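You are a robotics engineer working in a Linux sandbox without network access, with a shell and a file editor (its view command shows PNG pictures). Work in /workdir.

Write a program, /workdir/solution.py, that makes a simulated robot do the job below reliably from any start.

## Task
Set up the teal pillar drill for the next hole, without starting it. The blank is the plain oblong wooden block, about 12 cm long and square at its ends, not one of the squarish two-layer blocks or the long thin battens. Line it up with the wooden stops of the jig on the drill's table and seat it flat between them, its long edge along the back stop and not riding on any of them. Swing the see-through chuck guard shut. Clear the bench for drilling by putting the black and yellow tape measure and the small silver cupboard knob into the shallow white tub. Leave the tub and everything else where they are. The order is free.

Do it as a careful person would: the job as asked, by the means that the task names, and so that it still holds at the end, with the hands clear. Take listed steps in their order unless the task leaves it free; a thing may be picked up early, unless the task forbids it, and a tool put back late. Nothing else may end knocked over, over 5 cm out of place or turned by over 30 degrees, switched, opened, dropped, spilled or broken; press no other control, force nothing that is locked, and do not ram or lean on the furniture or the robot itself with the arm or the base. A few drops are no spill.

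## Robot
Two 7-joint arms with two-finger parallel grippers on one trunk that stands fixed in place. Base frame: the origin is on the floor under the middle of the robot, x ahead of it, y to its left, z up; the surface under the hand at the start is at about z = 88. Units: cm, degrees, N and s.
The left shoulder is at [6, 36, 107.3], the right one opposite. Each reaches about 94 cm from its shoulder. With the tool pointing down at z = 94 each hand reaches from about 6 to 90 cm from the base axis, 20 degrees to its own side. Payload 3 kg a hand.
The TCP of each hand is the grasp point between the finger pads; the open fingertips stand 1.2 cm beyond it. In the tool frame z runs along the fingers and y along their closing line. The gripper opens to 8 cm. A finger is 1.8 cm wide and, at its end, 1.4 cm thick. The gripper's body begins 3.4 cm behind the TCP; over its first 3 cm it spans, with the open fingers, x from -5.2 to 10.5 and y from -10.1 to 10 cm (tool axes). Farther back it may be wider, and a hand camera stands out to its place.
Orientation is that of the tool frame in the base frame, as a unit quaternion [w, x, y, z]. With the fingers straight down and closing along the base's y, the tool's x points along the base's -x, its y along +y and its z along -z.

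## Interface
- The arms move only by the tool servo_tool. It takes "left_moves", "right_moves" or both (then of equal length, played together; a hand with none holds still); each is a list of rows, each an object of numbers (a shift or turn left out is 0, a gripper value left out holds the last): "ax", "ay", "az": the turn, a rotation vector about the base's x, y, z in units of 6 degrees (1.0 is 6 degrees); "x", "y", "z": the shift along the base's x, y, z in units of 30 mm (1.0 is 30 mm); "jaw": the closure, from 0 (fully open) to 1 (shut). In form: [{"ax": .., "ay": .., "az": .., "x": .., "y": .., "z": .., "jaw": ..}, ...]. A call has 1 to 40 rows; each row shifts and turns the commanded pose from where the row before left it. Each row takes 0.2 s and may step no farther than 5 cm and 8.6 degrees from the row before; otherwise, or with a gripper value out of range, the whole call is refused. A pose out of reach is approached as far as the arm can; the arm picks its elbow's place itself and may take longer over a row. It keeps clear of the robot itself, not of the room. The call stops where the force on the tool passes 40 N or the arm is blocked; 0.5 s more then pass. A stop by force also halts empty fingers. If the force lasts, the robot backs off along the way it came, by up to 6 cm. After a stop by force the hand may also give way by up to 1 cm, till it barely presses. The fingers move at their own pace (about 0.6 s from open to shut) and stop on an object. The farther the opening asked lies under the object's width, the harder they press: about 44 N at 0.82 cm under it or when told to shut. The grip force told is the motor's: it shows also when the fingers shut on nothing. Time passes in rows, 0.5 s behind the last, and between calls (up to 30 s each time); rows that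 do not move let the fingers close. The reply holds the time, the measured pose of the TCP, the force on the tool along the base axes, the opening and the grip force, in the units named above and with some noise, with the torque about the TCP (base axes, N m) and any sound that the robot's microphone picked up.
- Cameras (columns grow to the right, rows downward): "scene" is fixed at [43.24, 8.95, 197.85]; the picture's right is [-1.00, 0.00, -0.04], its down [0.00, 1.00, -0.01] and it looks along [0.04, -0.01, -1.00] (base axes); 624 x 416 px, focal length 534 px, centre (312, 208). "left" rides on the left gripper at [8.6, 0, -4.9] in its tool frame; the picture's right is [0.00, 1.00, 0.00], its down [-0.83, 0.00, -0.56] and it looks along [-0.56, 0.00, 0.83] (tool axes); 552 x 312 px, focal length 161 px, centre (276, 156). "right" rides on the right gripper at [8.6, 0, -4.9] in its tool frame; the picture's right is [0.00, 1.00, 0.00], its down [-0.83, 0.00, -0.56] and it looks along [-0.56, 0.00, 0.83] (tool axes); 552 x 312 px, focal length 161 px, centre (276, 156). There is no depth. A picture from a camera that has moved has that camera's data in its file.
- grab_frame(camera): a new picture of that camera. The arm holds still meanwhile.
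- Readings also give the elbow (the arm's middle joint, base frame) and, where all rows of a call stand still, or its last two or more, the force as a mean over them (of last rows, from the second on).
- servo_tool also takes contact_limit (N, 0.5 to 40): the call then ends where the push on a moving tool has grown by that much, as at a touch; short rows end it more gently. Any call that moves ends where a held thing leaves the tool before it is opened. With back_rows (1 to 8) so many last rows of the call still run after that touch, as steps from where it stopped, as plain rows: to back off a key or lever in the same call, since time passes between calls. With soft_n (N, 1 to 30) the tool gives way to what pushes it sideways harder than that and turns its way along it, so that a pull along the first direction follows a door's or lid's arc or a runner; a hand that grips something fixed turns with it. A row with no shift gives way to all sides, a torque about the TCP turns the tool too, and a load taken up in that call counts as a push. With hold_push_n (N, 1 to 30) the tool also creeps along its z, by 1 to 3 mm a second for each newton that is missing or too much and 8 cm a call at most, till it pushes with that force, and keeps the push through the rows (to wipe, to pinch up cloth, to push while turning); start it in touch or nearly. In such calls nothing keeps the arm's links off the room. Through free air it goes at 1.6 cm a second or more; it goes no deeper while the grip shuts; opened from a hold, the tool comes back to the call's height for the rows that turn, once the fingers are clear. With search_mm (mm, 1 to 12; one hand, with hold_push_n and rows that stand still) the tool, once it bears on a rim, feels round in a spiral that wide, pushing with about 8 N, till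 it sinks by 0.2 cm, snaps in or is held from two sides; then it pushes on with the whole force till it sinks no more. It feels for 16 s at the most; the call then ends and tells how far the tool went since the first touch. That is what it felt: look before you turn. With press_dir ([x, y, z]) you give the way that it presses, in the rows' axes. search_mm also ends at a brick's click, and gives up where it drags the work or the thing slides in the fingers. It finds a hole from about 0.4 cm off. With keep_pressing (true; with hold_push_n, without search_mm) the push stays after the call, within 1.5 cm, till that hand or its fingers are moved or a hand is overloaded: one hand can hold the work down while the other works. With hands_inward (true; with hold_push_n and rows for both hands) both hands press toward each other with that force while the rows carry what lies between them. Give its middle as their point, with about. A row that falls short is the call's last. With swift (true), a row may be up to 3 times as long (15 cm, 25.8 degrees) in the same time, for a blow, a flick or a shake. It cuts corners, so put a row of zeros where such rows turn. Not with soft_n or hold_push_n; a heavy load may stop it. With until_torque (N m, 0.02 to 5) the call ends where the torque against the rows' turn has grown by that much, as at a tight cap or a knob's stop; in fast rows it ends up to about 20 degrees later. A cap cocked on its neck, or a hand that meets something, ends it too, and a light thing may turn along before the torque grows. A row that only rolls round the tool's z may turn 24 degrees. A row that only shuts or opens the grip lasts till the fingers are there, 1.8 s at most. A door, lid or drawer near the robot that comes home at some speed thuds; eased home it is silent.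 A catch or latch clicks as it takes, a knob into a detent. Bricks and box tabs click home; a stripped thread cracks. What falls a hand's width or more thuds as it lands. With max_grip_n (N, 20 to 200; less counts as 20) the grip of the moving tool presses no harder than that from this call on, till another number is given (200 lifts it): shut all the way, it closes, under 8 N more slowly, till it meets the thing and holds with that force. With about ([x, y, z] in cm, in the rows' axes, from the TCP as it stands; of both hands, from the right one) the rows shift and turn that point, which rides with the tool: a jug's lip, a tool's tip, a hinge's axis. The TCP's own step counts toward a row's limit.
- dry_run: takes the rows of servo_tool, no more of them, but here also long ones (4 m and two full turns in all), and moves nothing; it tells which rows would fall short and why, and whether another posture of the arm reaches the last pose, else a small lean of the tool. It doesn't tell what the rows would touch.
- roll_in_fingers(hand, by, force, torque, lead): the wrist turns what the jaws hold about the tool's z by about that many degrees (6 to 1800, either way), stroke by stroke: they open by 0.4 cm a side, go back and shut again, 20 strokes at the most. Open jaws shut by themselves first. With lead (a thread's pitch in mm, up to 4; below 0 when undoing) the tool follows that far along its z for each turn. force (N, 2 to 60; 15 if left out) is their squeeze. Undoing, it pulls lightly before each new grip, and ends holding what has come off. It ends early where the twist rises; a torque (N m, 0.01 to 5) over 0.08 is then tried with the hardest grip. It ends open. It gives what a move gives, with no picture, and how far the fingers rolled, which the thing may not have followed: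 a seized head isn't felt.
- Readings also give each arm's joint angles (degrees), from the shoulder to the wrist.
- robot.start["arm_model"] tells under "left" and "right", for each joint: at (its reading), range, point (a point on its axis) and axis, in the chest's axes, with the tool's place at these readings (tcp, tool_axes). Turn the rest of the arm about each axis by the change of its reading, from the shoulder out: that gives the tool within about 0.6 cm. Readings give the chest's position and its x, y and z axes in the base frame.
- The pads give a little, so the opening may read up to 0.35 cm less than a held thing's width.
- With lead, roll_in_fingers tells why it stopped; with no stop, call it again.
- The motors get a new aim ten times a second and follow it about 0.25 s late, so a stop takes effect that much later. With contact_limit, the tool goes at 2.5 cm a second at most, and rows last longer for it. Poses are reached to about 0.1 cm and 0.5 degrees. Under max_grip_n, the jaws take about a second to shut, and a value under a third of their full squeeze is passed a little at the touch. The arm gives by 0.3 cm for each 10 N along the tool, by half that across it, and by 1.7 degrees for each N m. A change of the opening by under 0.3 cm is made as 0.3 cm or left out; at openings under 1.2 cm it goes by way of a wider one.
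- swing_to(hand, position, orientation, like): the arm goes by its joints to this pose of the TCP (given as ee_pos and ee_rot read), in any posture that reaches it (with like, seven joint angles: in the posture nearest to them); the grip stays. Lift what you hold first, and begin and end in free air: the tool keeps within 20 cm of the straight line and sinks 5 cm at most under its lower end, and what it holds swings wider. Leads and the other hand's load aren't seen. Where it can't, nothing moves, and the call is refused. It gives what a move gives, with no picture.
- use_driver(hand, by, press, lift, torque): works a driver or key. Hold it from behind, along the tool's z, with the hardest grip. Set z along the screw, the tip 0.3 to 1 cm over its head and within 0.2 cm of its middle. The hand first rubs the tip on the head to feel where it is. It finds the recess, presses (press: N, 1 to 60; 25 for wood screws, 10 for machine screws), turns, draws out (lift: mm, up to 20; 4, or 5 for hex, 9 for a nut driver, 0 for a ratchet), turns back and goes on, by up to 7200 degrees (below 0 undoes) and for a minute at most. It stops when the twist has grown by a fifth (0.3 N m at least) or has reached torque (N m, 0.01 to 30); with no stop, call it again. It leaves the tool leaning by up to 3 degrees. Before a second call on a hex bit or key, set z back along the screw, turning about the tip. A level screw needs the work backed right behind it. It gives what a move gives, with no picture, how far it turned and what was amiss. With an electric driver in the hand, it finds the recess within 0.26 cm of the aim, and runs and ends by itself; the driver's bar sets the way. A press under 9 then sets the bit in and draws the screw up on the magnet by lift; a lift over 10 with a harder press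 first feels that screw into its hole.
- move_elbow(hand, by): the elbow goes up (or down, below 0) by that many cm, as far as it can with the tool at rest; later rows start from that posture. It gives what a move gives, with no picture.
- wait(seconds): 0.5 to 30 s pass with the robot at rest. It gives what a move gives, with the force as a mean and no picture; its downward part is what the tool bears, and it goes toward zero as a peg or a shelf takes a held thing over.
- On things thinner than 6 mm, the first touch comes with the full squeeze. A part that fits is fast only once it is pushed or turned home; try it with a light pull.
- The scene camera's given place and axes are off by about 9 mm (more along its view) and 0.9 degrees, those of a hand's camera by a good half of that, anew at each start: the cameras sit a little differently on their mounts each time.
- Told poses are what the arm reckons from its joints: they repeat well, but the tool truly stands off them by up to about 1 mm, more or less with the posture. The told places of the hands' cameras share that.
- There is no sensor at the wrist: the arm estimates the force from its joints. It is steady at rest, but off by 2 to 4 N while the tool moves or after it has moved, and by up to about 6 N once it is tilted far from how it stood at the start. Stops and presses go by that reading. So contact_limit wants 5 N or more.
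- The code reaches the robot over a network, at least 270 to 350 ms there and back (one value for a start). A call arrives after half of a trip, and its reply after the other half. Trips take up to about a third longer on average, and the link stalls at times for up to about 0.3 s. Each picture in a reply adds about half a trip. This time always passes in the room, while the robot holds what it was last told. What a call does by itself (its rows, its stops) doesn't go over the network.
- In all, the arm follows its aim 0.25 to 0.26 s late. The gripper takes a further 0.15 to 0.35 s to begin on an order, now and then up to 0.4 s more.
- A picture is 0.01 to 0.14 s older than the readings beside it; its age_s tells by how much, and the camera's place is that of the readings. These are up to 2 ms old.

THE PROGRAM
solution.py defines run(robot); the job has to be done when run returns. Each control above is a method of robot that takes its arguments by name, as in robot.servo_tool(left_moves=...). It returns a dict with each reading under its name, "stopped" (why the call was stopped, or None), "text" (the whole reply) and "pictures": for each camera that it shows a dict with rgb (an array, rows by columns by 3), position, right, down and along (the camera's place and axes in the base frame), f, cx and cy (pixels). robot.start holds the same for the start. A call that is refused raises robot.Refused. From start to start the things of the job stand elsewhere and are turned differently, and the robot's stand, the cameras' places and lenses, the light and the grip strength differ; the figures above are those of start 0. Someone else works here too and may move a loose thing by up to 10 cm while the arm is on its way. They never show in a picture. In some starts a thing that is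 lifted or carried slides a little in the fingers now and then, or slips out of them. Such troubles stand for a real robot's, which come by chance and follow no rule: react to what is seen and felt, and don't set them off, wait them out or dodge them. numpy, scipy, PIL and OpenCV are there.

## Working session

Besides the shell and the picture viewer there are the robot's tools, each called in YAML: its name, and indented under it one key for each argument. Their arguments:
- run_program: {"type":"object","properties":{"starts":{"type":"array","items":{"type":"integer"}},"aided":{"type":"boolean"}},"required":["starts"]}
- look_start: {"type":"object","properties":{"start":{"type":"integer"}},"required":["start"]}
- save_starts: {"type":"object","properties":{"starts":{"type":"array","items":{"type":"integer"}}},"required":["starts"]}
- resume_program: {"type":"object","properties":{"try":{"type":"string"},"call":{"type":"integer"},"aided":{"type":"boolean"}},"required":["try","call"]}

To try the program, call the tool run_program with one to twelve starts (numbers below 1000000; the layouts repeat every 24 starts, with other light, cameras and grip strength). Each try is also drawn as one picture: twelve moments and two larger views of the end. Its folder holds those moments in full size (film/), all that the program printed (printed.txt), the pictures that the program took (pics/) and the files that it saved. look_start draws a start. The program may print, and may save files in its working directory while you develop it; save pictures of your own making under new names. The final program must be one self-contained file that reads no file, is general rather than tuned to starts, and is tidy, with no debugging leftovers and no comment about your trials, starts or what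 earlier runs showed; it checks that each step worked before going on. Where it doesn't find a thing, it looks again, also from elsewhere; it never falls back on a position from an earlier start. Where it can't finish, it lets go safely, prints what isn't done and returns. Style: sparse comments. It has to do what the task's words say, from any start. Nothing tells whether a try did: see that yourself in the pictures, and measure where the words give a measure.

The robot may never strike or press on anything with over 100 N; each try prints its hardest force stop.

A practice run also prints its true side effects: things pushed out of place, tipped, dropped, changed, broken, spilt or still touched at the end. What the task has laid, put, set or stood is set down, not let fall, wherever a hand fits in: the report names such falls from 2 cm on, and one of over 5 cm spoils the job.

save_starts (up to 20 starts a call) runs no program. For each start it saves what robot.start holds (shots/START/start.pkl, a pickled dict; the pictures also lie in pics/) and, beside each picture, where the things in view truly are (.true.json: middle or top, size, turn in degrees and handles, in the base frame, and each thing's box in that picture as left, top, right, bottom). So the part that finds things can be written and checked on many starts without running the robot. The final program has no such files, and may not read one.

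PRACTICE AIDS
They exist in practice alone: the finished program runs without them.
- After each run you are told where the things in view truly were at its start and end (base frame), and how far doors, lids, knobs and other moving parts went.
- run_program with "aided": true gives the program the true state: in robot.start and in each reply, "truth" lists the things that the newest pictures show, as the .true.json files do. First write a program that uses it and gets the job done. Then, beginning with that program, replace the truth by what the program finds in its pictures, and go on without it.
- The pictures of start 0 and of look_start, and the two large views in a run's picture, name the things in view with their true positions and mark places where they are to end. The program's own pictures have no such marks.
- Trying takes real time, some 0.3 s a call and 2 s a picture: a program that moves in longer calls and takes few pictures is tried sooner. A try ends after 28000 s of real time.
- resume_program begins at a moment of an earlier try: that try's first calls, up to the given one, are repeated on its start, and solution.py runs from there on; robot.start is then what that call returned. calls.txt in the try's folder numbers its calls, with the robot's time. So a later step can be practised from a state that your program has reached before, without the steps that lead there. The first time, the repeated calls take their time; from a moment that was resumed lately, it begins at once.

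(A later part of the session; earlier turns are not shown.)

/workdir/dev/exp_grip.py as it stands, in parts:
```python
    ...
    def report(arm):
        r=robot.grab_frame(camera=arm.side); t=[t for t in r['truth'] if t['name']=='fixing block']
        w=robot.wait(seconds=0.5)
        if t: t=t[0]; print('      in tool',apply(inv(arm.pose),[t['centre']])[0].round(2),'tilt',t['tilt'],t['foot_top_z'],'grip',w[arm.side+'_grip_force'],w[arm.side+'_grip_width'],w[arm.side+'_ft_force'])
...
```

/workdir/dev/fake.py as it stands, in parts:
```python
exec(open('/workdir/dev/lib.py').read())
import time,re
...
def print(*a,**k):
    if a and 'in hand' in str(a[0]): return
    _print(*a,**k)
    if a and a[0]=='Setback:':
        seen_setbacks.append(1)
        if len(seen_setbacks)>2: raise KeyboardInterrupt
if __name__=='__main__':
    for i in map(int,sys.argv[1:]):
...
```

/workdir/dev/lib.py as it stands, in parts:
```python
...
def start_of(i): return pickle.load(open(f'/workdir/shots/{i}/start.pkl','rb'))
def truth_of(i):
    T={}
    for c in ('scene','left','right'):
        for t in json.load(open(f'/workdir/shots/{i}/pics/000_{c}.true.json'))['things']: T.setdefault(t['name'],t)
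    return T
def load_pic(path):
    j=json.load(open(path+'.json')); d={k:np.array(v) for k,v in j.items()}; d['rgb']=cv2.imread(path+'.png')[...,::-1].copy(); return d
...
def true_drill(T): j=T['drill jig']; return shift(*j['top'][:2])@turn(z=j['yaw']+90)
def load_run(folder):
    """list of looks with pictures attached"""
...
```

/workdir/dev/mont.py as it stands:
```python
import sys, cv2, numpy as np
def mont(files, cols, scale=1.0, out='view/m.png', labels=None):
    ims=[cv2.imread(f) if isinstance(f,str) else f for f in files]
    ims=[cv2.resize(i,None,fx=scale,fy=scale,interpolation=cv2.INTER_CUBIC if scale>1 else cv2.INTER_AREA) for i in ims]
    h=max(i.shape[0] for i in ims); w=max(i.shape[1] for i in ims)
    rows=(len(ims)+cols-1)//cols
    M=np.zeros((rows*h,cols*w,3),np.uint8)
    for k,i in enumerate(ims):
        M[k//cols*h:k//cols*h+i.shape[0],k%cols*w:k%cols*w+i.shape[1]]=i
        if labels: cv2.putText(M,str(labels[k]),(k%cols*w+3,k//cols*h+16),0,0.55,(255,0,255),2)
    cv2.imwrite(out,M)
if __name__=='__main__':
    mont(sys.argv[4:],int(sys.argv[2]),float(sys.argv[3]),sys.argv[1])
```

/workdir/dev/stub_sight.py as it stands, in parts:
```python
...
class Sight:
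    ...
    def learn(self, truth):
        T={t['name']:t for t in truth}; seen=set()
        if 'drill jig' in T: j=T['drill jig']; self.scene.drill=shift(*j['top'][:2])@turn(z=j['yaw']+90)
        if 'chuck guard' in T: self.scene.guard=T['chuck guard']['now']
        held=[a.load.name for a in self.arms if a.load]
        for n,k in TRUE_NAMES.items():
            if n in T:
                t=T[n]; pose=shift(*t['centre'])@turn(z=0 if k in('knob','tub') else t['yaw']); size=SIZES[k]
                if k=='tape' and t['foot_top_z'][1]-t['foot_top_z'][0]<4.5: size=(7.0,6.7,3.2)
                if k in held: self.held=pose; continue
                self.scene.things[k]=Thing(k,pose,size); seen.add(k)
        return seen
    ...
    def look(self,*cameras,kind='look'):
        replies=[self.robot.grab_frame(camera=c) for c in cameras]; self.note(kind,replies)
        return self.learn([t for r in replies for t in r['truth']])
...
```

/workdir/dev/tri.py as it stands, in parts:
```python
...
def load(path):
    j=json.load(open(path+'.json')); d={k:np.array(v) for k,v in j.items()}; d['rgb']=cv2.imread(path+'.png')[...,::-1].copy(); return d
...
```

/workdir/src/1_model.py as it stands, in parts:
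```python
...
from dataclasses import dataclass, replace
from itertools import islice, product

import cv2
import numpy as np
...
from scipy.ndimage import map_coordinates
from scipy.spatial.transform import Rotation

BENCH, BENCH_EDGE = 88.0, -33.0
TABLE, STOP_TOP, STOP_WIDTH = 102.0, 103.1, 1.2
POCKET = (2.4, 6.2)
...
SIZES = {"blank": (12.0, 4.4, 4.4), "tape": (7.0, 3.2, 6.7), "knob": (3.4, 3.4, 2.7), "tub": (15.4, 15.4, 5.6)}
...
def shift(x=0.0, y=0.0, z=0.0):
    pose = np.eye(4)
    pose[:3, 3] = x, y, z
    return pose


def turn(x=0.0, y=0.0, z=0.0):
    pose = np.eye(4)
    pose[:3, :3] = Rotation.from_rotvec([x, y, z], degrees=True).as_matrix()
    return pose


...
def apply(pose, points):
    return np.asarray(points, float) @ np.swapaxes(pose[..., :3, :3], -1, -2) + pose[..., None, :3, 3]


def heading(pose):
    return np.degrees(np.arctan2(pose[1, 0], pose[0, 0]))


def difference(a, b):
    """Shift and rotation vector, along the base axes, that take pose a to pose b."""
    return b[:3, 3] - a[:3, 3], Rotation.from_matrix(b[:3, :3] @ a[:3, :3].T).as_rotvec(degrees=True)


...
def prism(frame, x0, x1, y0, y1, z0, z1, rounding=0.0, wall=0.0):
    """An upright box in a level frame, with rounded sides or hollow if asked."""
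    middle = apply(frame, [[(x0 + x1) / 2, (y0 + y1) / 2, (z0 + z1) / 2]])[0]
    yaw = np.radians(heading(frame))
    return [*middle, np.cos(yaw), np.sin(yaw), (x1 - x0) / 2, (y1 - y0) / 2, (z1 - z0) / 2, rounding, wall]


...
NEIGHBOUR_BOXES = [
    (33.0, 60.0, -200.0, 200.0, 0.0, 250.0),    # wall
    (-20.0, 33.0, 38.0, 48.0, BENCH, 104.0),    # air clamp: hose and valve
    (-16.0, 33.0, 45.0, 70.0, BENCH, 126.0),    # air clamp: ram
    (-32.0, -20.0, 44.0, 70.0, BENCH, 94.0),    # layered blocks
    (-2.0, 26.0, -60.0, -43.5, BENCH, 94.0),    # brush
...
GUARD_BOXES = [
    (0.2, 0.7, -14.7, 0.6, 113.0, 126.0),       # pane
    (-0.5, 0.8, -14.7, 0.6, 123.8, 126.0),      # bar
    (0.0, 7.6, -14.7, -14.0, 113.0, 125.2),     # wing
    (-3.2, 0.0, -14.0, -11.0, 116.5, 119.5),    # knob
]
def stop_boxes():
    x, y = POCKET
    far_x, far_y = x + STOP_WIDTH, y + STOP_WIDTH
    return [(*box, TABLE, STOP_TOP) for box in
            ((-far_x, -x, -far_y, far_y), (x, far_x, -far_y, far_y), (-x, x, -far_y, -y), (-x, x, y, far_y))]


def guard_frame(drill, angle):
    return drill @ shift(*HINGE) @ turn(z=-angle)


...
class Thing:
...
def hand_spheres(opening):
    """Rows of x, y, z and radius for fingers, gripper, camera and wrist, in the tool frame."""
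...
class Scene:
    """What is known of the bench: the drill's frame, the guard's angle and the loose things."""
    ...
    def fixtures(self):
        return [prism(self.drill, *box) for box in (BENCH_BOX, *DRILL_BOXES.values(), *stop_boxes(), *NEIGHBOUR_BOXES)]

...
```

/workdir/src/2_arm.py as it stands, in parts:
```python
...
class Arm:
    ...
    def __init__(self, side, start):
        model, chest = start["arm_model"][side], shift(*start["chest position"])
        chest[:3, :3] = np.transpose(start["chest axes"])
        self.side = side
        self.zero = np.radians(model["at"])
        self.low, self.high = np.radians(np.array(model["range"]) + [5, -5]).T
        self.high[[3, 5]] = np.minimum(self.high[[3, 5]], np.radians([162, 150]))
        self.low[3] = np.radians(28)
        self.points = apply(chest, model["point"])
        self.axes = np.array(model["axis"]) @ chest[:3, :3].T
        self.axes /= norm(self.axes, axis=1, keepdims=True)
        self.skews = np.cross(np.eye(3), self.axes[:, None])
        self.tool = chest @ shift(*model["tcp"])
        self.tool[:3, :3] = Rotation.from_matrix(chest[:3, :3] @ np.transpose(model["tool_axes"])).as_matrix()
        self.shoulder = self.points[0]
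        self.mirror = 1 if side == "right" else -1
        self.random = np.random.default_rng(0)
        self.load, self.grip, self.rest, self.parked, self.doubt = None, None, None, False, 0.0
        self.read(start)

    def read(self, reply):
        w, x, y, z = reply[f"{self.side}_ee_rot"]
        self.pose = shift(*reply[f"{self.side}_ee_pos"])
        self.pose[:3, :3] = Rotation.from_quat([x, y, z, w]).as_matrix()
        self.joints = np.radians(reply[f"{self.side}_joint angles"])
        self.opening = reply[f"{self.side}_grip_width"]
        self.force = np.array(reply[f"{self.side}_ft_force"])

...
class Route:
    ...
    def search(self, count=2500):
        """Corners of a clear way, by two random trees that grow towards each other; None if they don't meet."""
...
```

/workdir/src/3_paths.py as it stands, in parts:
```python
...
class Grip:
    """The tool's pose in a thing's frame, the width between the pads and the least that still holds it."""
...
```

View /workdir/view/a.png

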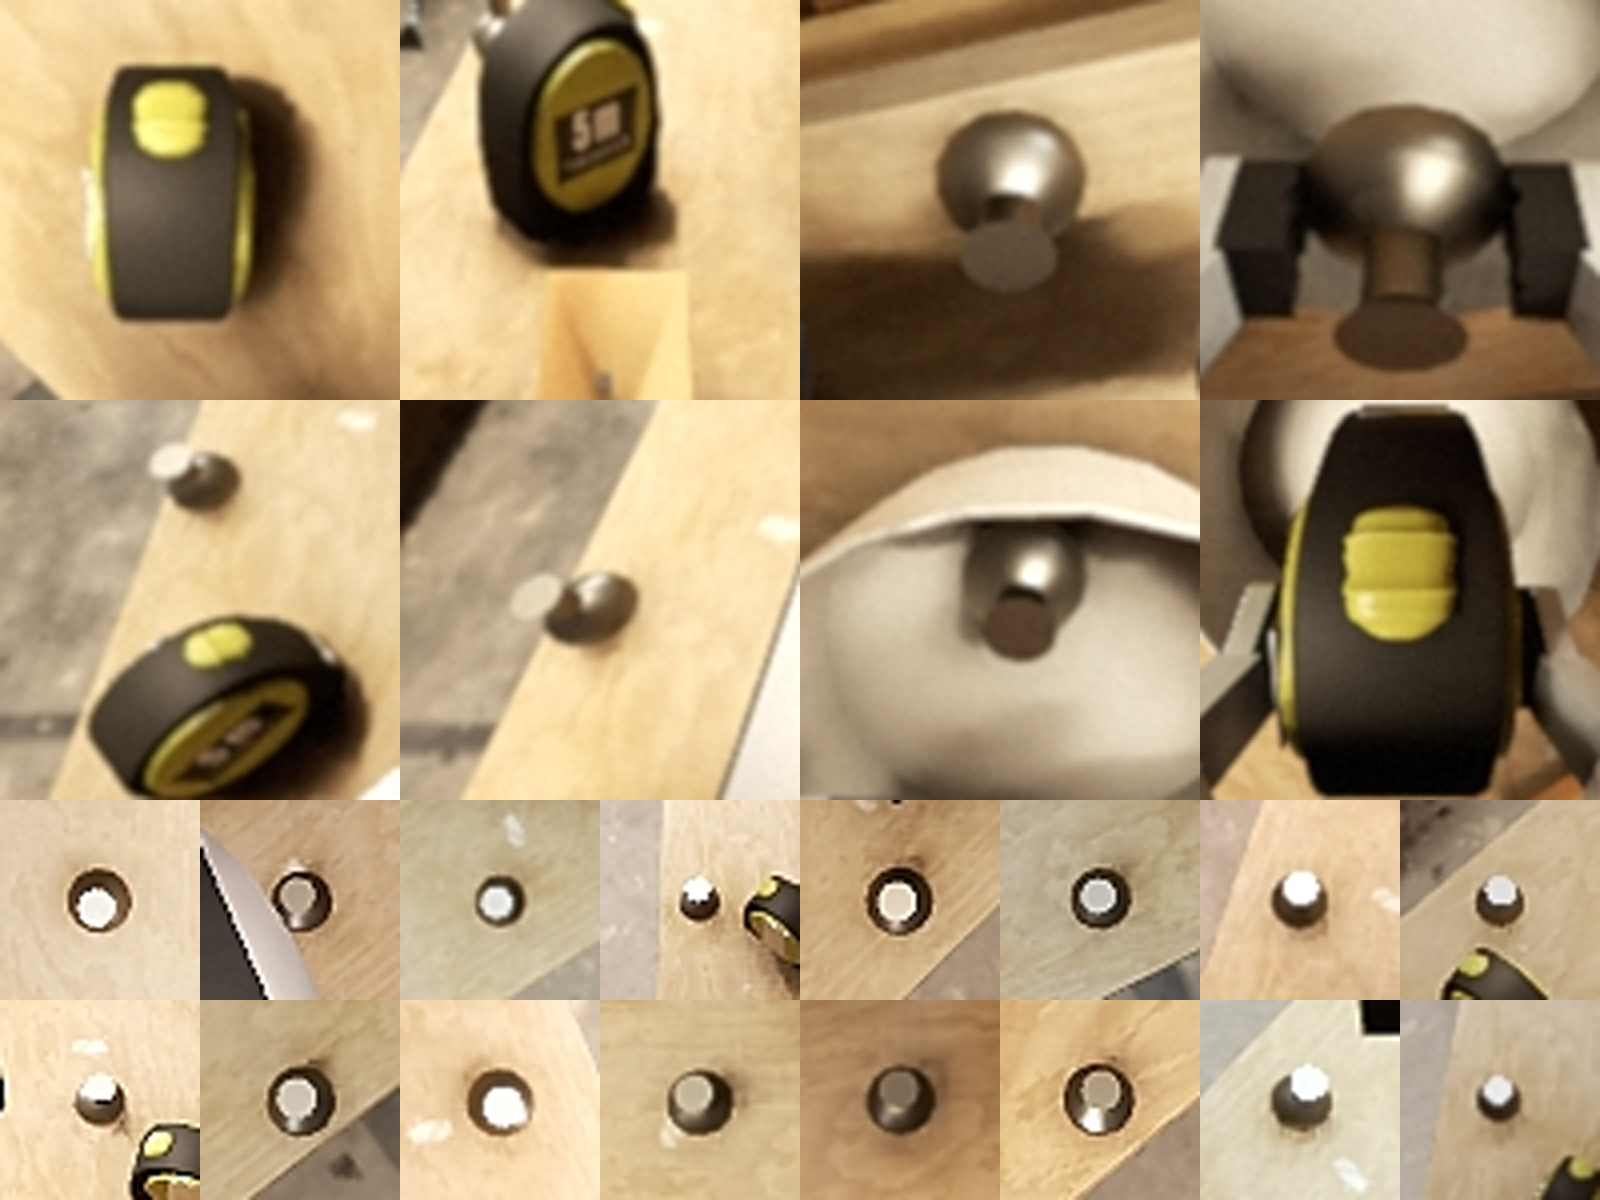

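```bash
cd /workdir && cat > src/4_sight.py <<'E'
# ---------------------------------------------------------------- pictures

def twist(rows):
    """Poses for rows of a shift and a rotation vector."""
    rows = np.asarray(rows, float)
    poses = np.zeros((*rows.shape[:-1], 4, 4)) + np.eye(4)
    poses[..., :3, 3] = rows[..., :3]
    poses[..., :3, :3] = Rotation.from_rotvec(rows[..., 3:].reshape(-1, 3), degrees=True).as_matrix().reshape(*rows.shape[:-1], 3, 3)
    return poses


def untwist(pose):
    return np.concatenate(difference(np.eye(4), pose))


def ramp(values, low, high):
    return np.clip((values - low) / (high - low), 0, 1)


def colour_class(name, image, bench):
    """How much each pixel of a log image looks like a material; bench is the log colour of the bench."""
    red, green, blue = np.moveaxis(image, -1, 0)
    warmth, light = (red - blue) - (bench[0] - bench[2]), image.mean(axis=-1) - bench.mean()
    yellow = ramp(green - blue - 3 * abs(red - green - 0.05), 0.25, 0.5)
    return {"teal": lambda: ramp(green - red, 0.03, 0.15) * ramp(abs(green - blue), 0.35, 0.2),
            "red": lambda: ramp(red - green, 0.6, 0.9) * ramp(green - blue, 0.45, 0.25),
            "yellow": lambda: yellow,
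            "wood": lambda: ramp(warmth, -0.25, -0.08),
            "grey": lambda: ramp(warmth, -0.08, -0.22),
            "white": lambda: ramp(warmth, -0.08, -0.22) * ramp(light, -1.1, -0.6),
            "metal": lambda: np.maximum(ramp(warmth, -0.05, -0.2), ramp(light, -0.2, -0.6)),
            "black": lambda: np.maximum(ramp(light, -0.5, -0.9) * ramp(warmth, 0.1, -0.1), yellow)}[name]()


class Shape:
    """Points on the edges of convex parts, and probes inside them that should show a colour."""

    def __init__(self, parts, probes, spacing, dark=False):
        rows = []
        for vertices, slack, wanted in parts:
            hull = ConvexHull(vertices)
            normals = hull.equations[:, :3]
            for face, k in product(range(len(normals)), range(3)):
                other = hull.neighbors[face, k]
                a, b = hull.points[np.delete(hull.simplices[face], k)]
                if other > face and normals[face] @ normals[other] < 0.9999 and wanted((a + b) / 2):
                    count = int(np.ceil(norm(b - a) / spacing))
                    tangent = np.cross(normals[face], normals[other])
                    rows += [np.r_[a + (b - a) * (i + 0.5) / count, tangent / norm(tangent), normals[face], normals[other],
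                                   slack, norm(b - a) / count] for i in range(count)]
        rows = np.array(rows, np.float32)
        self.points, self.tangents, self.normals = rows[:, :3], rows[:, 3:6], rows[:, 6:12].reshape(-1, 2, 3)
        self.slack, self.lengths = rows[:, 12], rows[:, 13]
        self.creased = (self.normals.prod(axis=1).sum(axis=1) < 0.5) & (not dark)
        self.probes, self.dark = {name: np.array(points, np.float32) for name, points in probes.items()}, dark

    def sides(self, eyes):
        """For each eye and point: whether the edge shows, and on which side the part lies."""
        heights = (self.normals * self.points[:, None]).sum(axis=-1)
        first, second = (eyes @ self.normals[:, k].T > heights[:, k] for k in (0, 1))
        return (first ^ second) | (first & self.creased), first


class View:
    COARSE = 3

    def __init__(self, camera, picture, robot):
        self.camera, self.robot = camera, robot
        self.told = shift(*picture["position"])
        self.told[:3, :3] = Rotation.from_matrix(np.transpose([picture[axis] for axis in ("right", "down", "along")])).as_matrix()
        self.pose = self.told
        self.focal, self.centre = float(picture["f"]), np.array([picture["cx"], picture["cy"]], np.float32) - 0.5
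        self.rgb = cv2.GaussianBlur(picture["rgb"].astype(np.float32), (0, 0), 0.6)
        self.image = np.log(self.rgb + 12)
        self.bench = np.log([200, 165, 115])
        self.height, self.width = self.rgb.shape[:2]
        grid = np.stack(np.meshgrid(*(np.arange(1, size + 1, self.COARSE) for size in (self.width, self.height))), axis=-1)
        self.rays = np.dstack([(grid - self.centre) / self.focal, np.ones(grid.shape[:2])]).astype(np.float32)
        self.cover = np.full(grid.shape[:2], 999, np.float32)
        self.maps = {}

    def box_depths(self, solids):
        eye, (dx, dy, dz) = self.pose[:3, 3], np.moveaxis(self.rays @ self.pose[:3, :3].T.astype(np.float32), -1, 0)
        depths = np.full(dx.shape, 999, np.float32)
        for x, y, z, cos, sin, hx, hy, hz, *_ in np.asarray(solids, np.float32):
            ex, ey, ez = (eye - [x, y, z]).astype(np.float32)
            enter, leave = 0, 999
            for start, step, half in ((ex * cos + ey * sin, dx * cos + dy * sin, hx), (ey * cos - ex * sin, dy * cos - dx * sin, hy), (ez, dz, hz)):
                a, b = (-half - start) / (step + 1e-7), (half - start) / (step + 1e-7)
                enter, leave = np.maximum(enter, np.minimum(a, b)), np.minimum(leave, np.maximum(a, b))
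            np.minimum(depths, enter, out=depths, where=(0 < enter) & (enter < leave))
        return depths

    def sphere_depths(self, centres, radii):
        lengths = norm(self.rays, axis=-1)
        depths = np.full(lengths.shape, 999, np.float32)
        for centre, radius in zip(apply(inv(self.pose), centres).astype(np.float32), radii):
            if centre[2] > -radius and norm(centre) > radius + 1.5:
                along = self.rays @ centre / lengths
                inside = float(radius ** 2 - centre @ centre) + along ** 2
                np.minimum(depths, (along - np.sqrt(np.maximum(inside, 0))) / lengths, out=depths, where=(inside > 0) & (along > 0))
        return depths

    def layers(self, name):
        """A colour's map, or edge maps for 16 directions, each widened in steps for the coarse stages of a search."""
        if name not in self.maps:
            if name in ("edge", "dark edge"):
                channels = self.image @ np.float32([[0.33, 0.9, 0.5], [0.33, 0, -1], [0.33, -0.9, 0.5]])
                across, down = (cv2.Sobel(channels, -1, *order, scale=1 / 8) for order in ((1, 0), (0, 1)))
                slopes = np.array([across * np.cos(angle) + down * np.sin(angle) for angle in np.arange(16, dtype=np.float32) * np.pi / 8])
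                slopes = np.maximum(slopes[..., 0], 0) if name == "dark edge" else np.sqrt((slopes ** 2).sum(axis=-1))
                peaks = [slope - 0.6 * np.maximum(slopes[k - 4], slopes[k - 12]) - cv2.GaussianBlur(slope, (0, 0), 2.5) for k, slope in enumerate(slopes)]
                maps = np.maximum(peaks, 0) / (np.maximum(peaks, 0) + (0.03 if name == "dark edge" else 0.012))
            else:
                maps = colour_class(name, self.image, self.bench)[None]
            maps = (255 * maps).astype(np.uint8)
            self.maps[name] = np.array([[cv2.dilate(layer, cv2.getStructuringElement(cv2.MORPH_ELLIPSE, (size, size))) for layer in maps]
                                        for size in (1, 3, 5, 9, 15)])
        return self.maps[name]

    def locate(self, points, depth_slack):
        """Pixels of points in the camera's frame, and whether nothing hides them."""
        depth = np.maximum(points[..., 2], 0.1)
        pixels = points[..., :2] * (self.focal / depth)[..., None] + self.centre
        x, y = (np.clip(pixels[..., k] + 0.5, 0, size - 1).astype(np.int32) for k, size in enumerate((self.width, self.height)))
        inside = (x > 1) & (y > 1) & (x < self.width - 2) & (y < self.height - 2) & (depth > 2)
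        return pixels, x, y, inside & (depth < self.cover[y // self.COARSE, x // self.COARSE] + depth_slack)

    def levels(self, points, tolerance):
        return np.searchsorted([0.7, 1.6, 3.0, 5.5], tolerance * self.focal / np.maximum(points[..., 2], 0.1))

    def match_colours(self, shape, relative, tolerance):
        """Per pose: the sum of the probes' agreement, and the number that can be seen."""
        total = count = 0
        for name, probes in shape.probes.items():
            points = apply(relative, probes).astype(np.float32)
            _, x, y, visible = self.locate(points, 1.0)
            total += (self.layers(name)[self.levels(points, tolerance), 0, y, x] * visible).sum(axis=1) / 255
            count += visible.sum(axis=1)
        return total, count

    def edges(self, shape, relative):
        """A shape's edge points in the camera's frame, their outward directions in the picture, and which of them show."""
        rotations = relative[:, :3, :3].transpose(0, 2, 1).astype(np.float32)
        origins = relative[:, None, :3, 3].astype(np.float32)
        points, tangents = shape.points @ rotations + origins, shape.tangents @ rotations
        shown, side = shape.sides(-(rotations @ origins.transpose(0, 2, 1))[..., 0])
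        depth = np.maximum(points[..., 2:], 0.1)
        along = (tangents[..., :2] - points[..., :2] * tangents[..., 2:] / depth) * self.focal / depth
        return points, along[..., ::-1] * np.float32([1, -1]) * np.where(side, -1, 1).astype(np.float32)[..., None], shown

    def match(self, shape, poses, tolerance):
        """Per pose: how well the picture agrees with the shape (0 to 1), and how much of it can be seen."""
        relative = inv(self.pose) @ poses
        points, normals, shown = self.edges(shape, relative)
        _, x, y, visible = self.locate(points, 1.0)
        direction = np.round(np.arctan2(normals[..., 1], normals[..., 0]) * (8 / np.pi)).astype(np.int32) % 16
        values = self.layers("dark edge" if shape.dark else "edge")[self.levels(points, tolerance), direction, y, x]
        weights = shown * np.minimum(np.hypot(normals[..., 0], normals[..., 1]), 6) * shape.lengths
        seen = (weights * visible).sum(axis=1)
        colour, count = self.match_colours(shape, relative, tolerance / 2)
        agreement = (values * weights * visible).sum(axis=1) / 255 / (seen + 1e-6) * (colour + 0.5) / (count + 1)
        return agreement, (seen / (weights.sum(axis=1) + 1e-6)) ** 1.5 * np.sqrt(seen / (seen + 60))

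    def fit(self, shape, pose, covariance, step=None):
        """Move a shape's edges onto those in the picture: the twist in its frame, its covariance and the share that fits."""
        step = np.zeros(6) if step is None else step
        prior, information = inv(covariance), np.zeros((6, 6))
        for radius in (4, 3, 2.5, 2, 1.5):
            relative = inv(self.pose) @ pose @ twist(step + 0.01 * np.eye(7, 6, -1))
            points, normals, shown = self.edges(shape, relative)
            pixels, _, _, visible = self.locate(points.astype(float), 0.8)
            use = shown[0] & visible[0] & (norm(normals[0], axis=1) > 0.3)
            if use.sum() < 8:
                return np.zeros(6), covariance, 0.0
            pixels, normals = pixels[:, use], normals[0, use] / norm(normals[0, use], axis=1, keepdims=True)
            offsets, found = self.nearest_edges(pixels[0], normals, radius)
            slopes = ((pixels[1:] - pixels[0]) * normals).sum(axis=-1).T / 0.01
            noise = np.hypot(0.4, shape.slack[use] * self.focal / points[0, use, 2])
            change = np.zeros(6)
            for _ in range(4):
                errors = (offsets - slopes @ change) / np.maximum(noise, radius / 4)
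                weights = found / (1 + errors ** 2) / (3 * noise) ** 2
                information = slopes.T * weights @ slopes
                change = np.linalg.solve(information + prior, slopes.T * weights @ offsets - prior @ step)
            step = step + change
        return step, inv(information + prior), (found & (abs(errors) < 2)).mean()

    def nearest_edges(self, pixels, normals, radius):
        """How far along each normal the picture has an edge, and whether it has one."""
        stations = np.arange(-radius - 1, radius + 1.1, 0.25)
        spots = (pixels[:, None, None] + normals[:, None, None] * stations[:, None, None]
                 + normals[:, None, None, ::-1] * [1, -1] * np.arange(-1.5, 2)[:, None])
        profile = np.stack([map_coordinates(self.rgb[..., k], [spots[..., 1], spots[..., 0]], order=1, mode="nearest") for k in range(3)], axis=-1).mean(axis=2)
        slope = norm(profile[:, 6:] - profile[:, :-6], axis=-1) / (profile.mean(axis=(1, 2))[:, None] + 30)
        before, here, after, stations = slope[:, :-2], slope[:, 1:-1], slope[:, 2:], stations[4:-4]
        merit = (here >= before) * (here > after) * (here > 0.035) * np.sqrt(here) * np.exp(-(stations / radius) ** 2)
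        best = np.arange(len(pixels)), merit.argmax(axis=1)
        return stations[best[1]] + 0.125 * (before - after)[best] / np.minimum((before + after - 2 * here)[best], -1e-6), merit[best] > 0


# ---------------------------------------------------------------- shapes

def cuboid(x0, x1, y0, y1, z0, z1):
    return list(product((x0, x1), (y0, y1), (z0, z1)))


def lathe(rings, count):
    return [(radius * np.cos(angle), radius * np.sin(angle), z) for radius, z in rings for angle in np.arange(count) * 2 * np.pi / count]


def anywhere(point):
    return True


def drill_shape():
    (x, y), wall = POCKET, STOP_WIDTH
    parts = [(cuboid(-x - wall, x + wall, -y - wall, y + wall, TABLE, STOP_TOP), 0.03, lambda p: p[2] > 103)]
    parts += [(cuboid(*box), 0.03, lambda p: p[2] > 103 and abs(p[0]) < x + 0.1 and abs(p[1]) < y + 0.1) for box in stop_boxes()]
    parts += [(cuboid(-11.85, 12.6, -10.8, 10.8, 99.5, TABLE), 0.1, lambda p: p[2] > 101 and p[0] < 10),
              (cuboid(-14, 22, -12, 12, BENCH, 91.4), 0.25, lambda p: p[0] < 10 and abs(p[2] - 89.7) > 1),
              (cuboid(BENCH_EDGE, 30, -60, 40, 80, BENCH), 0.12, lambda p: p[2] > 87 and p[0] < -30)]
    probes = {"teal": [(-13, v, 91) for v in (-8, -3, 3, 8)] + [(u, v, 90.5) for u in (-9, -2, 5) for v in (-11.6, 11.6)],
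              "wood": [(u, v, STOP_TOP) for u in (-3, 3) for v in (-6, -2, 2, 6)],
              "grey": [(u, v, TABLE) for u in (-9, -6, 6) for v in (-8, 0, 8)]}
    return Shape(parts, probes, 1.0)


DRILL_LANDMARKS = {
    "teal": [(-13, v, 90.5) for v in (-10, -5, 0, 5, 10)] + [(u, v, 90) for u in (-7, 0, 7) for v in (-11.6, 11.6)]
            + [(u, v, 131) for u in (-3, 8) for v in (-6, 6)],
    "yellow": [(-8.5, v, 136.5) for v in (-3.5, 0, 3.5)] + [(u, 7.5, 125) for u in (-10, -13.5, -17, -20.5)],
    "red": [(-4, -13.3, 147), (-5, -14, 146), (-3, -12.5, 148), (-9.3, -2.2, 133.2)],
}


def thing_shape(name):
    if name == "blank":
        return Shape([(cuboid(-6, 6, -2.2, 2.2, -2.2, 2.2), 0.02, anywhere)], {"wood": cuboid(-4.5, 4.5, -1, 1, -1, 1)}, 1.3)
    if name == "tape":
        body = [(1.06 * x * (1 - (x / 8.8) ** 2) ** 0.2, side, y) for x, y, side in lathe([(3.35, -1.35), (3.35, 1.35)], 14)]
        return Shape([(body, 0.2, anywhere)], {"black": [(x, 0, y) for x, y, _ in lathe([(2.0, 0)], 8)]}, 1.6, True)
    if name == "knob":
        head = lathe([(0.7, -1.35), (1.4, -1.0), (1.65, -0.55), (1.3, 0.0), (0.6, 0.3)], 10)
        return Shape([(head, 0.1, anywhere)], {"metal": lathe([(1.0, -0.5)], 6)}, 2.0, True)
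    return Shape([(lathe([(6.6, -2.8), (7.55, 2.8)], 20), 0.2, anywhere)], {"white": lathe([(6.0, 2.0), (5.5, -0.5)], 8)}, 3.0)


def guard_shape():
    bar = cuboid(-0.4, 0.8, -14.6, 0.5, 123.9, 125.6)
    return Shape([(bar, 0.2, anywhere)], {"yellow": [(0.2, y, 124.8) for y in np.linspace(-14, -2, 9)]}, 1.5)


# ---------------------------------------------------------------- seeing

def evidence(shape, views, poses, tolerance):
    """How strongly the views speak for each pose, and how much they could."""
    results = np.zeros((2, len(poses)))
    for view, i in product(views, range(0, len(poses), 4000)):
        agreement, weight = view.match(shape, poses[i:i + 4000], tolerance)
        results[:, i:i + 4000] += weight * agreement, weight
    return results


def climb(rate, poses, spread, tolerance, random, keep=24, settle=lambda poses: poses):
    """Scatter the best poses ever more narrowly; spread maps unit noise to a twist in their own frame."""
    scale = 1.0
    while True:
        poses = poses[np.argsort(-rate(poses, tolerance * scale))[:keep]]
        if tolerance * scale < 0.08:
            return poses[0]
        scatter = twist(random.normal(size=(len(poses), 14, 6)) @ spread.T * scale * (np.arange(14) > 0)[:, None])
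        poses = settle((poses[:, None] @ scatter).reshape(-1, 4, 4))
        scale, keep = scale * 0.72, max(16, keep // 2)


class Sight:
    """Keeps the scene up to date, and learns from the drill's edges how the cameras really sit."""
    CAMERAS = ("right", "left", "scene")

    def __init__(self, robot, scene, arms):
        self.robot, self.scene, self.arms = robot, scene, arms
        self.random = np.random.default_rng(0)
        self.shapes = {name: thing_shape(name) for name in SIZES} | {"drill": drill_shape(), "guard": guard_shape()}
        self.state = np.zeros(21)
        self.covariance = np.diag(np.r_[[0.35] * 3, [0.4] * 3, [0.35] * 3, [0.4] * 3, 0.7, 0.7, 1.3, [0.7] * 3, 2.5, 2.5, 4] ** 2)

    def view(self, camera, picture):
        spheres = [arm.spheres(arm.joints[None], hand_spheres(arm.opening)) for arm in self.arms]
        return View(camera, picture, (np.concatenate([centres[0] for centres, _ in spheres]), np.concatenate([radii + 0.35 for _, radii in spheres])))

    def poses(self, view, state):
        """The camera's and the drill's pose in a state of three mounting errors and the drill's place."""
        first = 6 * self.CAMERAS.index(view.camera)
        return view.told @ twist(state[first:first + 6]), shift(*state[18:20]) @ turn(z=state[20])

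    def find_drill(self, views):
        grid = np.array(list(product(np.arange(10, 125, 2.5), np.arange(-110, 110, 2.5), range(-90, 91, 6))))
        bearing = np.degrees(np.arctan2(grid[:, 1], grid[:, 0]))
        grid = grid[(abs(bearing - grid[:, 2]) < 70) & (abs(np.hypot(grid[:, 0], grid[:, 1]) - 90) < 45)]
        landmarks = SimpleNamespace(probes=DRILL_LANDMARKS)

        def rate(poses, tolerance):
            return sum(np.concatenate([view.match_colours(landmarks, inv(view.pose) @ part, 0.8 + tolerance / 2)[0]
                                       for part in np.array_split(poses, len(poses) // 8000 + 1)]) for view in views)

        poses = twist(np.c_[grid[:, :2], np.zeros((len(grid), 3)), grid[:, 2]])
        best = climb(rate, poses, np.diag([1.2, 1.2, 0, 0, 0, 3]), 2.0, self.random, keep=100)
        self.state[18:] = *best[:2, 3], heading(best)
        self.scene.drill = best
        return rate(best[None], 0)[0]

    def shade(self, view, without=()):
        """Mark what the robot, the fixtures and the other things hide."""
        things = [thing for name, thing in self.scene.things.items() if name not in without]
        things += [replace(arm.load, pose=arm.pose @ inv(arm.grip.pose)) for arm in self.arms if arm.load and arm.load.name not in without]
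        view.cover = view.fixed
        for thing in things:
            body = thing.spheres()
            view.cover = np.minimum(view.cover, view.sphere_depths(apply(thing.pose, body[:, :3]), body[:, 3]))
        if "guard" not in without:
            view.cover = np.minimum(view.cover, view.box_depths([prism(guard_frame(self.scene.drill, self.scene.guard), *box) for box in GUARD_BOXES]))

    def calibrate(self, view):
        """Kalman update of the mounting errors and the drill's place from one picture."""
        view.pose, drill = self.poses(view, self.state)
        body = view.sphere_depths(*view.robot)
        view.fixed = np.minimum(body, cv2.dilate(view.box_depths(self.scene.fixtures()[:-len(NEIGHBOUR_BOXES)]), np.ones((3, 3))))
        self.shade(view)
        spots = apply(inv(view.pose) @ drill, list(product(np.arange(-31, 20, 2), np.arange(-60, 38, 2), [BENCH])))
        _, x, y, visible = view.locate(spots, 1.0)
        if visible.sum() > 20:
            view.bench = np.median(view.image[y[visible], x[visible]], axis=0)

        anchor = shift(z=TABLE)
        shape, pose = self.shapes["drill"], drill @ anchor

        def apparent(state):
            camera, drill = self.poses(view, state)
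            return untwist(inv(pose) @ view.pose @ inv(camera) @ drill @ anchor)

        slopes = np.transpose([apparent(self.state + step) for step in 0.01 * np.eye(21)]) / 0.01
        before = slopes @ self.covariance @ slopes.T + np.diag([0.05] * 3 + [0.08] * 3) ** 2
        spread, step = np.linalg.cholesky(before), np.zeros(6)
        doubt = np.sqrt(np.diag(before)[:3].max())
        if doubt > 0.15:
            def rate(poses, tolerance):
                return np.prod(view.match(shape, poses, tolerance), axis=0)
            guesses = pose @ twist(self.random.normal(size=(1500, 6)) @ spread.T * 1.2)
            step = untwist(inv(pose) @ climb(rate, guesses, spread * 0.4, doubt * 0.6, self.random, keep=40))
        step, after, share = view.fit(shape, pose, before, step)
        surprise = step @ inv(before) @ step
        view.report = share, surprise, step, np.sqrt(np.diag(after))
        if share > 0.55 and surprise < 30:
            gain = self.covariance @ slopes.T @ inv(before)
            self.state += gain @ step
            self.covariance -= gain @ (before - after) @ gain.T
            view.pose, self.scene.drill = self.poses(view, self.state)


E
python - <<'E'
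p='/workdir/src/4_sight.py'; s=open(p).read()
# drill shape is expressed about the table top
s=s.replace("""    return Shape(parts, probes, 1.0)
""","""    shape = Shape(parts, probes, 1.0)
    for points in (shape.points, *shape.probes.values()):
        points[:, 2] -= TABLE
    return shape
""")
open(p,'w').write(s)
p='/workdir/src/1_model.py'; s=open(p).read()
s=s.replace("from scipy.spatial.transform","from scipy.spatial import ConvexHull\nfrom scipy.spatial.transform").replace("from itertools import islice, product\n","from itertools import islice, product\nfrom types import SimpleNamespace\n")
s=s.replace("return np.asarray(points, float) @ np.swapaxes","return np.asarray(points, float) @ np.swapaxes")
open(p,'w').write(s)
E
cat > dev/vlib.py <<'E'
exec(open('/workdir/dev/lib.py').read())
import time
np.set_printoptions(suppress=True,linewidth=220,precision=2)
def draw(view,shape,pose,im=None,sc=2,col=(255,0,255),probes=False):
    if im is None: im=cv2.resize(view.rgb[...,::-1].astype(np.uint8),None,fx=sc,fy=sc,interpolation=cv2.INTER_CUBIC)
    rel=inv(view.pose)@pose[None]; pts,nn,shown=view.edges(shape,rel); px,x,y,vis=view.locate(pts,0.8)
    for q in px[0][shown[0]&vis[0]]: cv2.circle(im,tuple(np.round((q+.5)*sc-.5).astype(int).tolist()),1,col,-1)
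    if probes:
        for pr in shape.probes.values():
            px,x,y,vis=view.locate(apply(rel,pr),1.0)
            for q in px[0][vis[0]]: cv2.circle(im,tuple(np.round((q+.5)*sc-.5).astype(int).tolist()),2,(255,128,0),-1)
    return im
def make(start):
    arms=[Arm(k,start) for k in('right','left')]; sc=Scene(); return Sight(None,sc,arms),sc,arms
def set_arms(arms,L):
    for a in arms:
        d=L['arms'][a.side]; a.pose=np.array(d['pose']); a.joints=np.array(d['joints']); a.opening=d['opening']
        a.load=d['load'] and Thing(d['load'][0],np.eye(4),tuple(d['load'][1])); a.grip=d['load'] and Grip(0,np.array(d['grip']),4.4,1)
def derr(sc,D): e=inv(D)@sc.drill; return np.r_[e[:2,3],heading(e)]
E
cat > dev/t1.py <<'E'
exec(open('/workdir/dev/vlib.py').read())
for i in map(int,sys.argv[1:]):
    s=start_of(i); S,sc,arms=make(s); D=true_drill(truth_of(i)); t=time.time()
    V=[S.view(c,s['pictures'][c]) for c in S.CAMERAS]; r=S.find_drill(V); line=f'{i} {r:.0f} {derr(sc,D)} {time.time()-t:.0f}s'
    for v in V: S.calibrate(v); line+=f' | {v.report[0]:.2f} {v.report[1]:.0f}'
    print(line,derr(sc,D),f'{time.time()-t:.0f}s',flush=True)
E
export OMP_NUM_THREADS=1; (python dev/t1.py $(seq 0 11) > /tmp/a.txt 2>&1 &  python dev/t1.py $(seq 12 23) > /tmp/b.txt 2>&1; wait); cat /tmp/a.txt /tmp/b.txt
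```

```text
0 50 [-0.96  0.53 -0.08] 0s | 0.94 1 | 0.82 6 | 0.86 2 [0.33 1.14 0.09] 1s
1 40 [ 0.7  -1.23 -5.25] 0s | 0.92 3 | 0.85 2 | 0.88 6 [-0.2  -0.16  0.15] 1s
2 37 [-1.02  0.41  2.82] 0s | 0.89 2 | 0.87 7 | 0.96 1 [-0.32 -0.06  0.44] 1s
3 48 [ 0.46 -0.53 -2.6 ] 0s | 0.82 1 | 0.67 6 | 0.96 3 [-0.3  -0.45 -0.45] 1s
4 41 [-1.74 -0.06  1.55] 0s | 0.79 0 | 0.86 4 | 0.92 3 [-0.66 -0.2  -0.36] 1s
5 36 [-1.17  0.46  1.76] 0s | 0.96 5 | 0.93 4 | 0.96 3 [-0.42  0.15  0.1 ] 1s
6 44 [-1.03 -0.36  1.61] 0s | 0.73 1 | 0.91 3 | 0.94 1 [-0.14  0.06  0.68] 1s
7 44 [ 0.22 -0.43 -0.49] 0s | 0.76 1 | 0.88 3 | 0.91 2 [ 0.26 -0.02 -0.28] 1s
8 49 [-0.34  0.59  0.59] 0s | 0.97 3 | 0.72 2 | 0.86 1 [ 0.28  0.26 -0.12] 1s
9 55 [-1.41 -0.07  1.24] 0s | 0.91 16 | 0.92 8 | 0.93 2 [-0.71 -0.56 -0.17] 1s
10 49 [-0.9  -0.48 -0.62] 0s | 0.95 1 | 0.91 2 | 0.89 1 [-0.1  -0.21 -0.16] 1s
11 42 [-0.37 -0.05  0.33] 0s | 0.96 3 | 0.77 7 | 0.89 2 [-0.43 -0.38 -0.17] 1s
12 45 [-0.13  1.1   1.98] 0s | 0.83 1 | 0.93 2 | 0.99 4 [-0.41  0.02 -0.21] 2s
13 37 [-0.33  0.13 -1.37] 0s | 0.91 4 | 0.90 10 | 0.97 3 [ 0.17 -0.02 -0.29] 1s
14 38 [ 0.93  0.05 -4.77] 0s | 0.90 3 | 0.86 10 | 0.97 1 [ 0.18 -0.18 -0.15] 1s
15 44 [ 0.89  0.27 -2.58] 0s | 0.73 1 | 0.90 1 | 0.92 2 [-0.56  0.69 -0.17] 1s
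16 46 [ 0.72 -1.36 -0.33] 0s | 0.92 3 | 0.71 3 | 0.97 2 [-0.45 -0.1  -0.05] 1s
17 48 [-0.11  0.88  0.4 ] 0s | 0.79 8 | 0.73 9 | 0.98 5 [-2.9   0.32  0.15] 1s
18 38 [0.38 0.56 2.12] 0s | 0.72 4 | 0.84 2 | 0.96 4 [-1.27  0.09  0.03] 1s
19 46 [-0.01 -1.76 -2.28] 0s | 0.90 2 | 0.77 7 | 0.93 2 [-0.1  -0.44  0.27] 1s
20 51 [-1.21 -0.29  0.74] 0s | 0.82 1 | 0.90 12 | 0.96 5 [ 0.1  -0.74  0.2 ] 1s
21 34 [-0.71 -0.67 -1.33] 0s | 0.67 1 | 0.71 3 | 0.94 4 [-0.93 -0.13  0.83] 1s
22 42 [-0.65  1.97  4.86] 0s | 0.94 4 | 0.90 3 | 0.70 15 [-1.08 -0.26  0.04] 1s
23 43 [-1.91 -0.11  2.63] 0s | 0.87 1 | 0.82 3 | 0.95 2 [-2.22 -0.85 -0.19] 1s
```

```bash
cd /workdir && cat > dev/t2.py <<'E'
exec(open('/workdir/dev/vlib.py').read())
def truth_things(sc,L,arms):
    held=[a.load.name for a in arms if a.load]
    if 'chuck guard' in L['T']: sc.guard=L['T']['chuck guard']['now']
    for n,k in NAMES.items():
        if n in L['T']: t=L['T'][n]; sc.things[k]=Thing(k,shift(*t['centre'])@turn(z=t['yaw']),SIZES[k])
        if k in held: sc.things.pop(k,None)
def calibrated(run,i):
    s=start_of(i); S,sc,arms=make(s); D=true_drill(truth_of(i)); looks=load_run(run)
    S.state[18:]=*D[:2,3],heading(D); S.covariance[18:,18:]=np.eye(3)*0.06**2; sc.drill=D
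    order=[L for L in looks if L['kind']=='hand']+looks[2:4]+[L for L in looks[1:] if L['kind']!='hand']+looks[:1]; out=[]
    for L in order:
        set_arms(arms,L); truth_things(sc,looks[0],arms)
        for K in looks[:looks.index(L)+1]: truth_things(sc,K,arms)
        for c,f in L['files'].items():
            v=S.view(c,load_pic(f)); S.calibrate(v); v.look=L; v.things=dict(sc.things); v.guard=sc.guard; out.append(v)
    for v in out: v.pose=S.poses(v,S.state)[0]
    return S,sc,out
if __name__=='__main__':
    S,sc,V=calibrated('runs/010_start3',3); print(S.state)
    for v in V: print(v.camera,*[np.round(x,2) for x in v.report[:3]])
    mont([draw(v,S.shapes['drill'],sc.drill@shift(z=TABLE),sc=1.7) for v in [V[k] for k in (1,4,5,6)]+[v for v in V if v.look['kind']=='look' and v.camera!='scene'][6:8]],2,1,'view/a.png')
E
python dev/t2.py | head -12
```

```text
[  0.23   0.43  -0.56  -0.19   0.25  -0.45   0.01  -0.12   0.07   0.23   0.16  -0.37  -1.    -0.25  -2.    -0.51  -0.02   0.24  92.65 -21.9  -44.99]
right 0.88 3.86 [-0.26  0.58 -0.23 -0.04  0.23 -0.11]
right 0.91 0.44 [-0.02  0.05 -0.    0.04  0.   -0.06]
right 0.9 1.27 [ 0.01  0.06 -0.06  0.08  0.12 -0.02]
right 0.82 0.79 [ 0.03 -0.01 -0.05  0.01  0.02  0.  ]
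right 0.76 1.85 [ 0.1   0.08  0.04  0.03 -0.02 -0.02]
scene 0.93 3.3 [ 0.29 -1.45 -1.84 -0.57 -0.06  0.23]
left 0.87 0.93 [-0.24  0.14 -0.14  0.1   0.26 -0.13]
scene 0.93 0.1 [-0.01  0.01  0.01  0.05 -0.06 -0.02]
scene 0.93 0.15 [-0.   -0.   -0.    0.04 -0.06  0.03]
right 0.78 0.67 [ 0.05  0.04  0.02  0.01  0.01 -0.  ]
scene 0.92 0.05 [-0.   -0.    0.    0.03 -0.04  0.  ]
```

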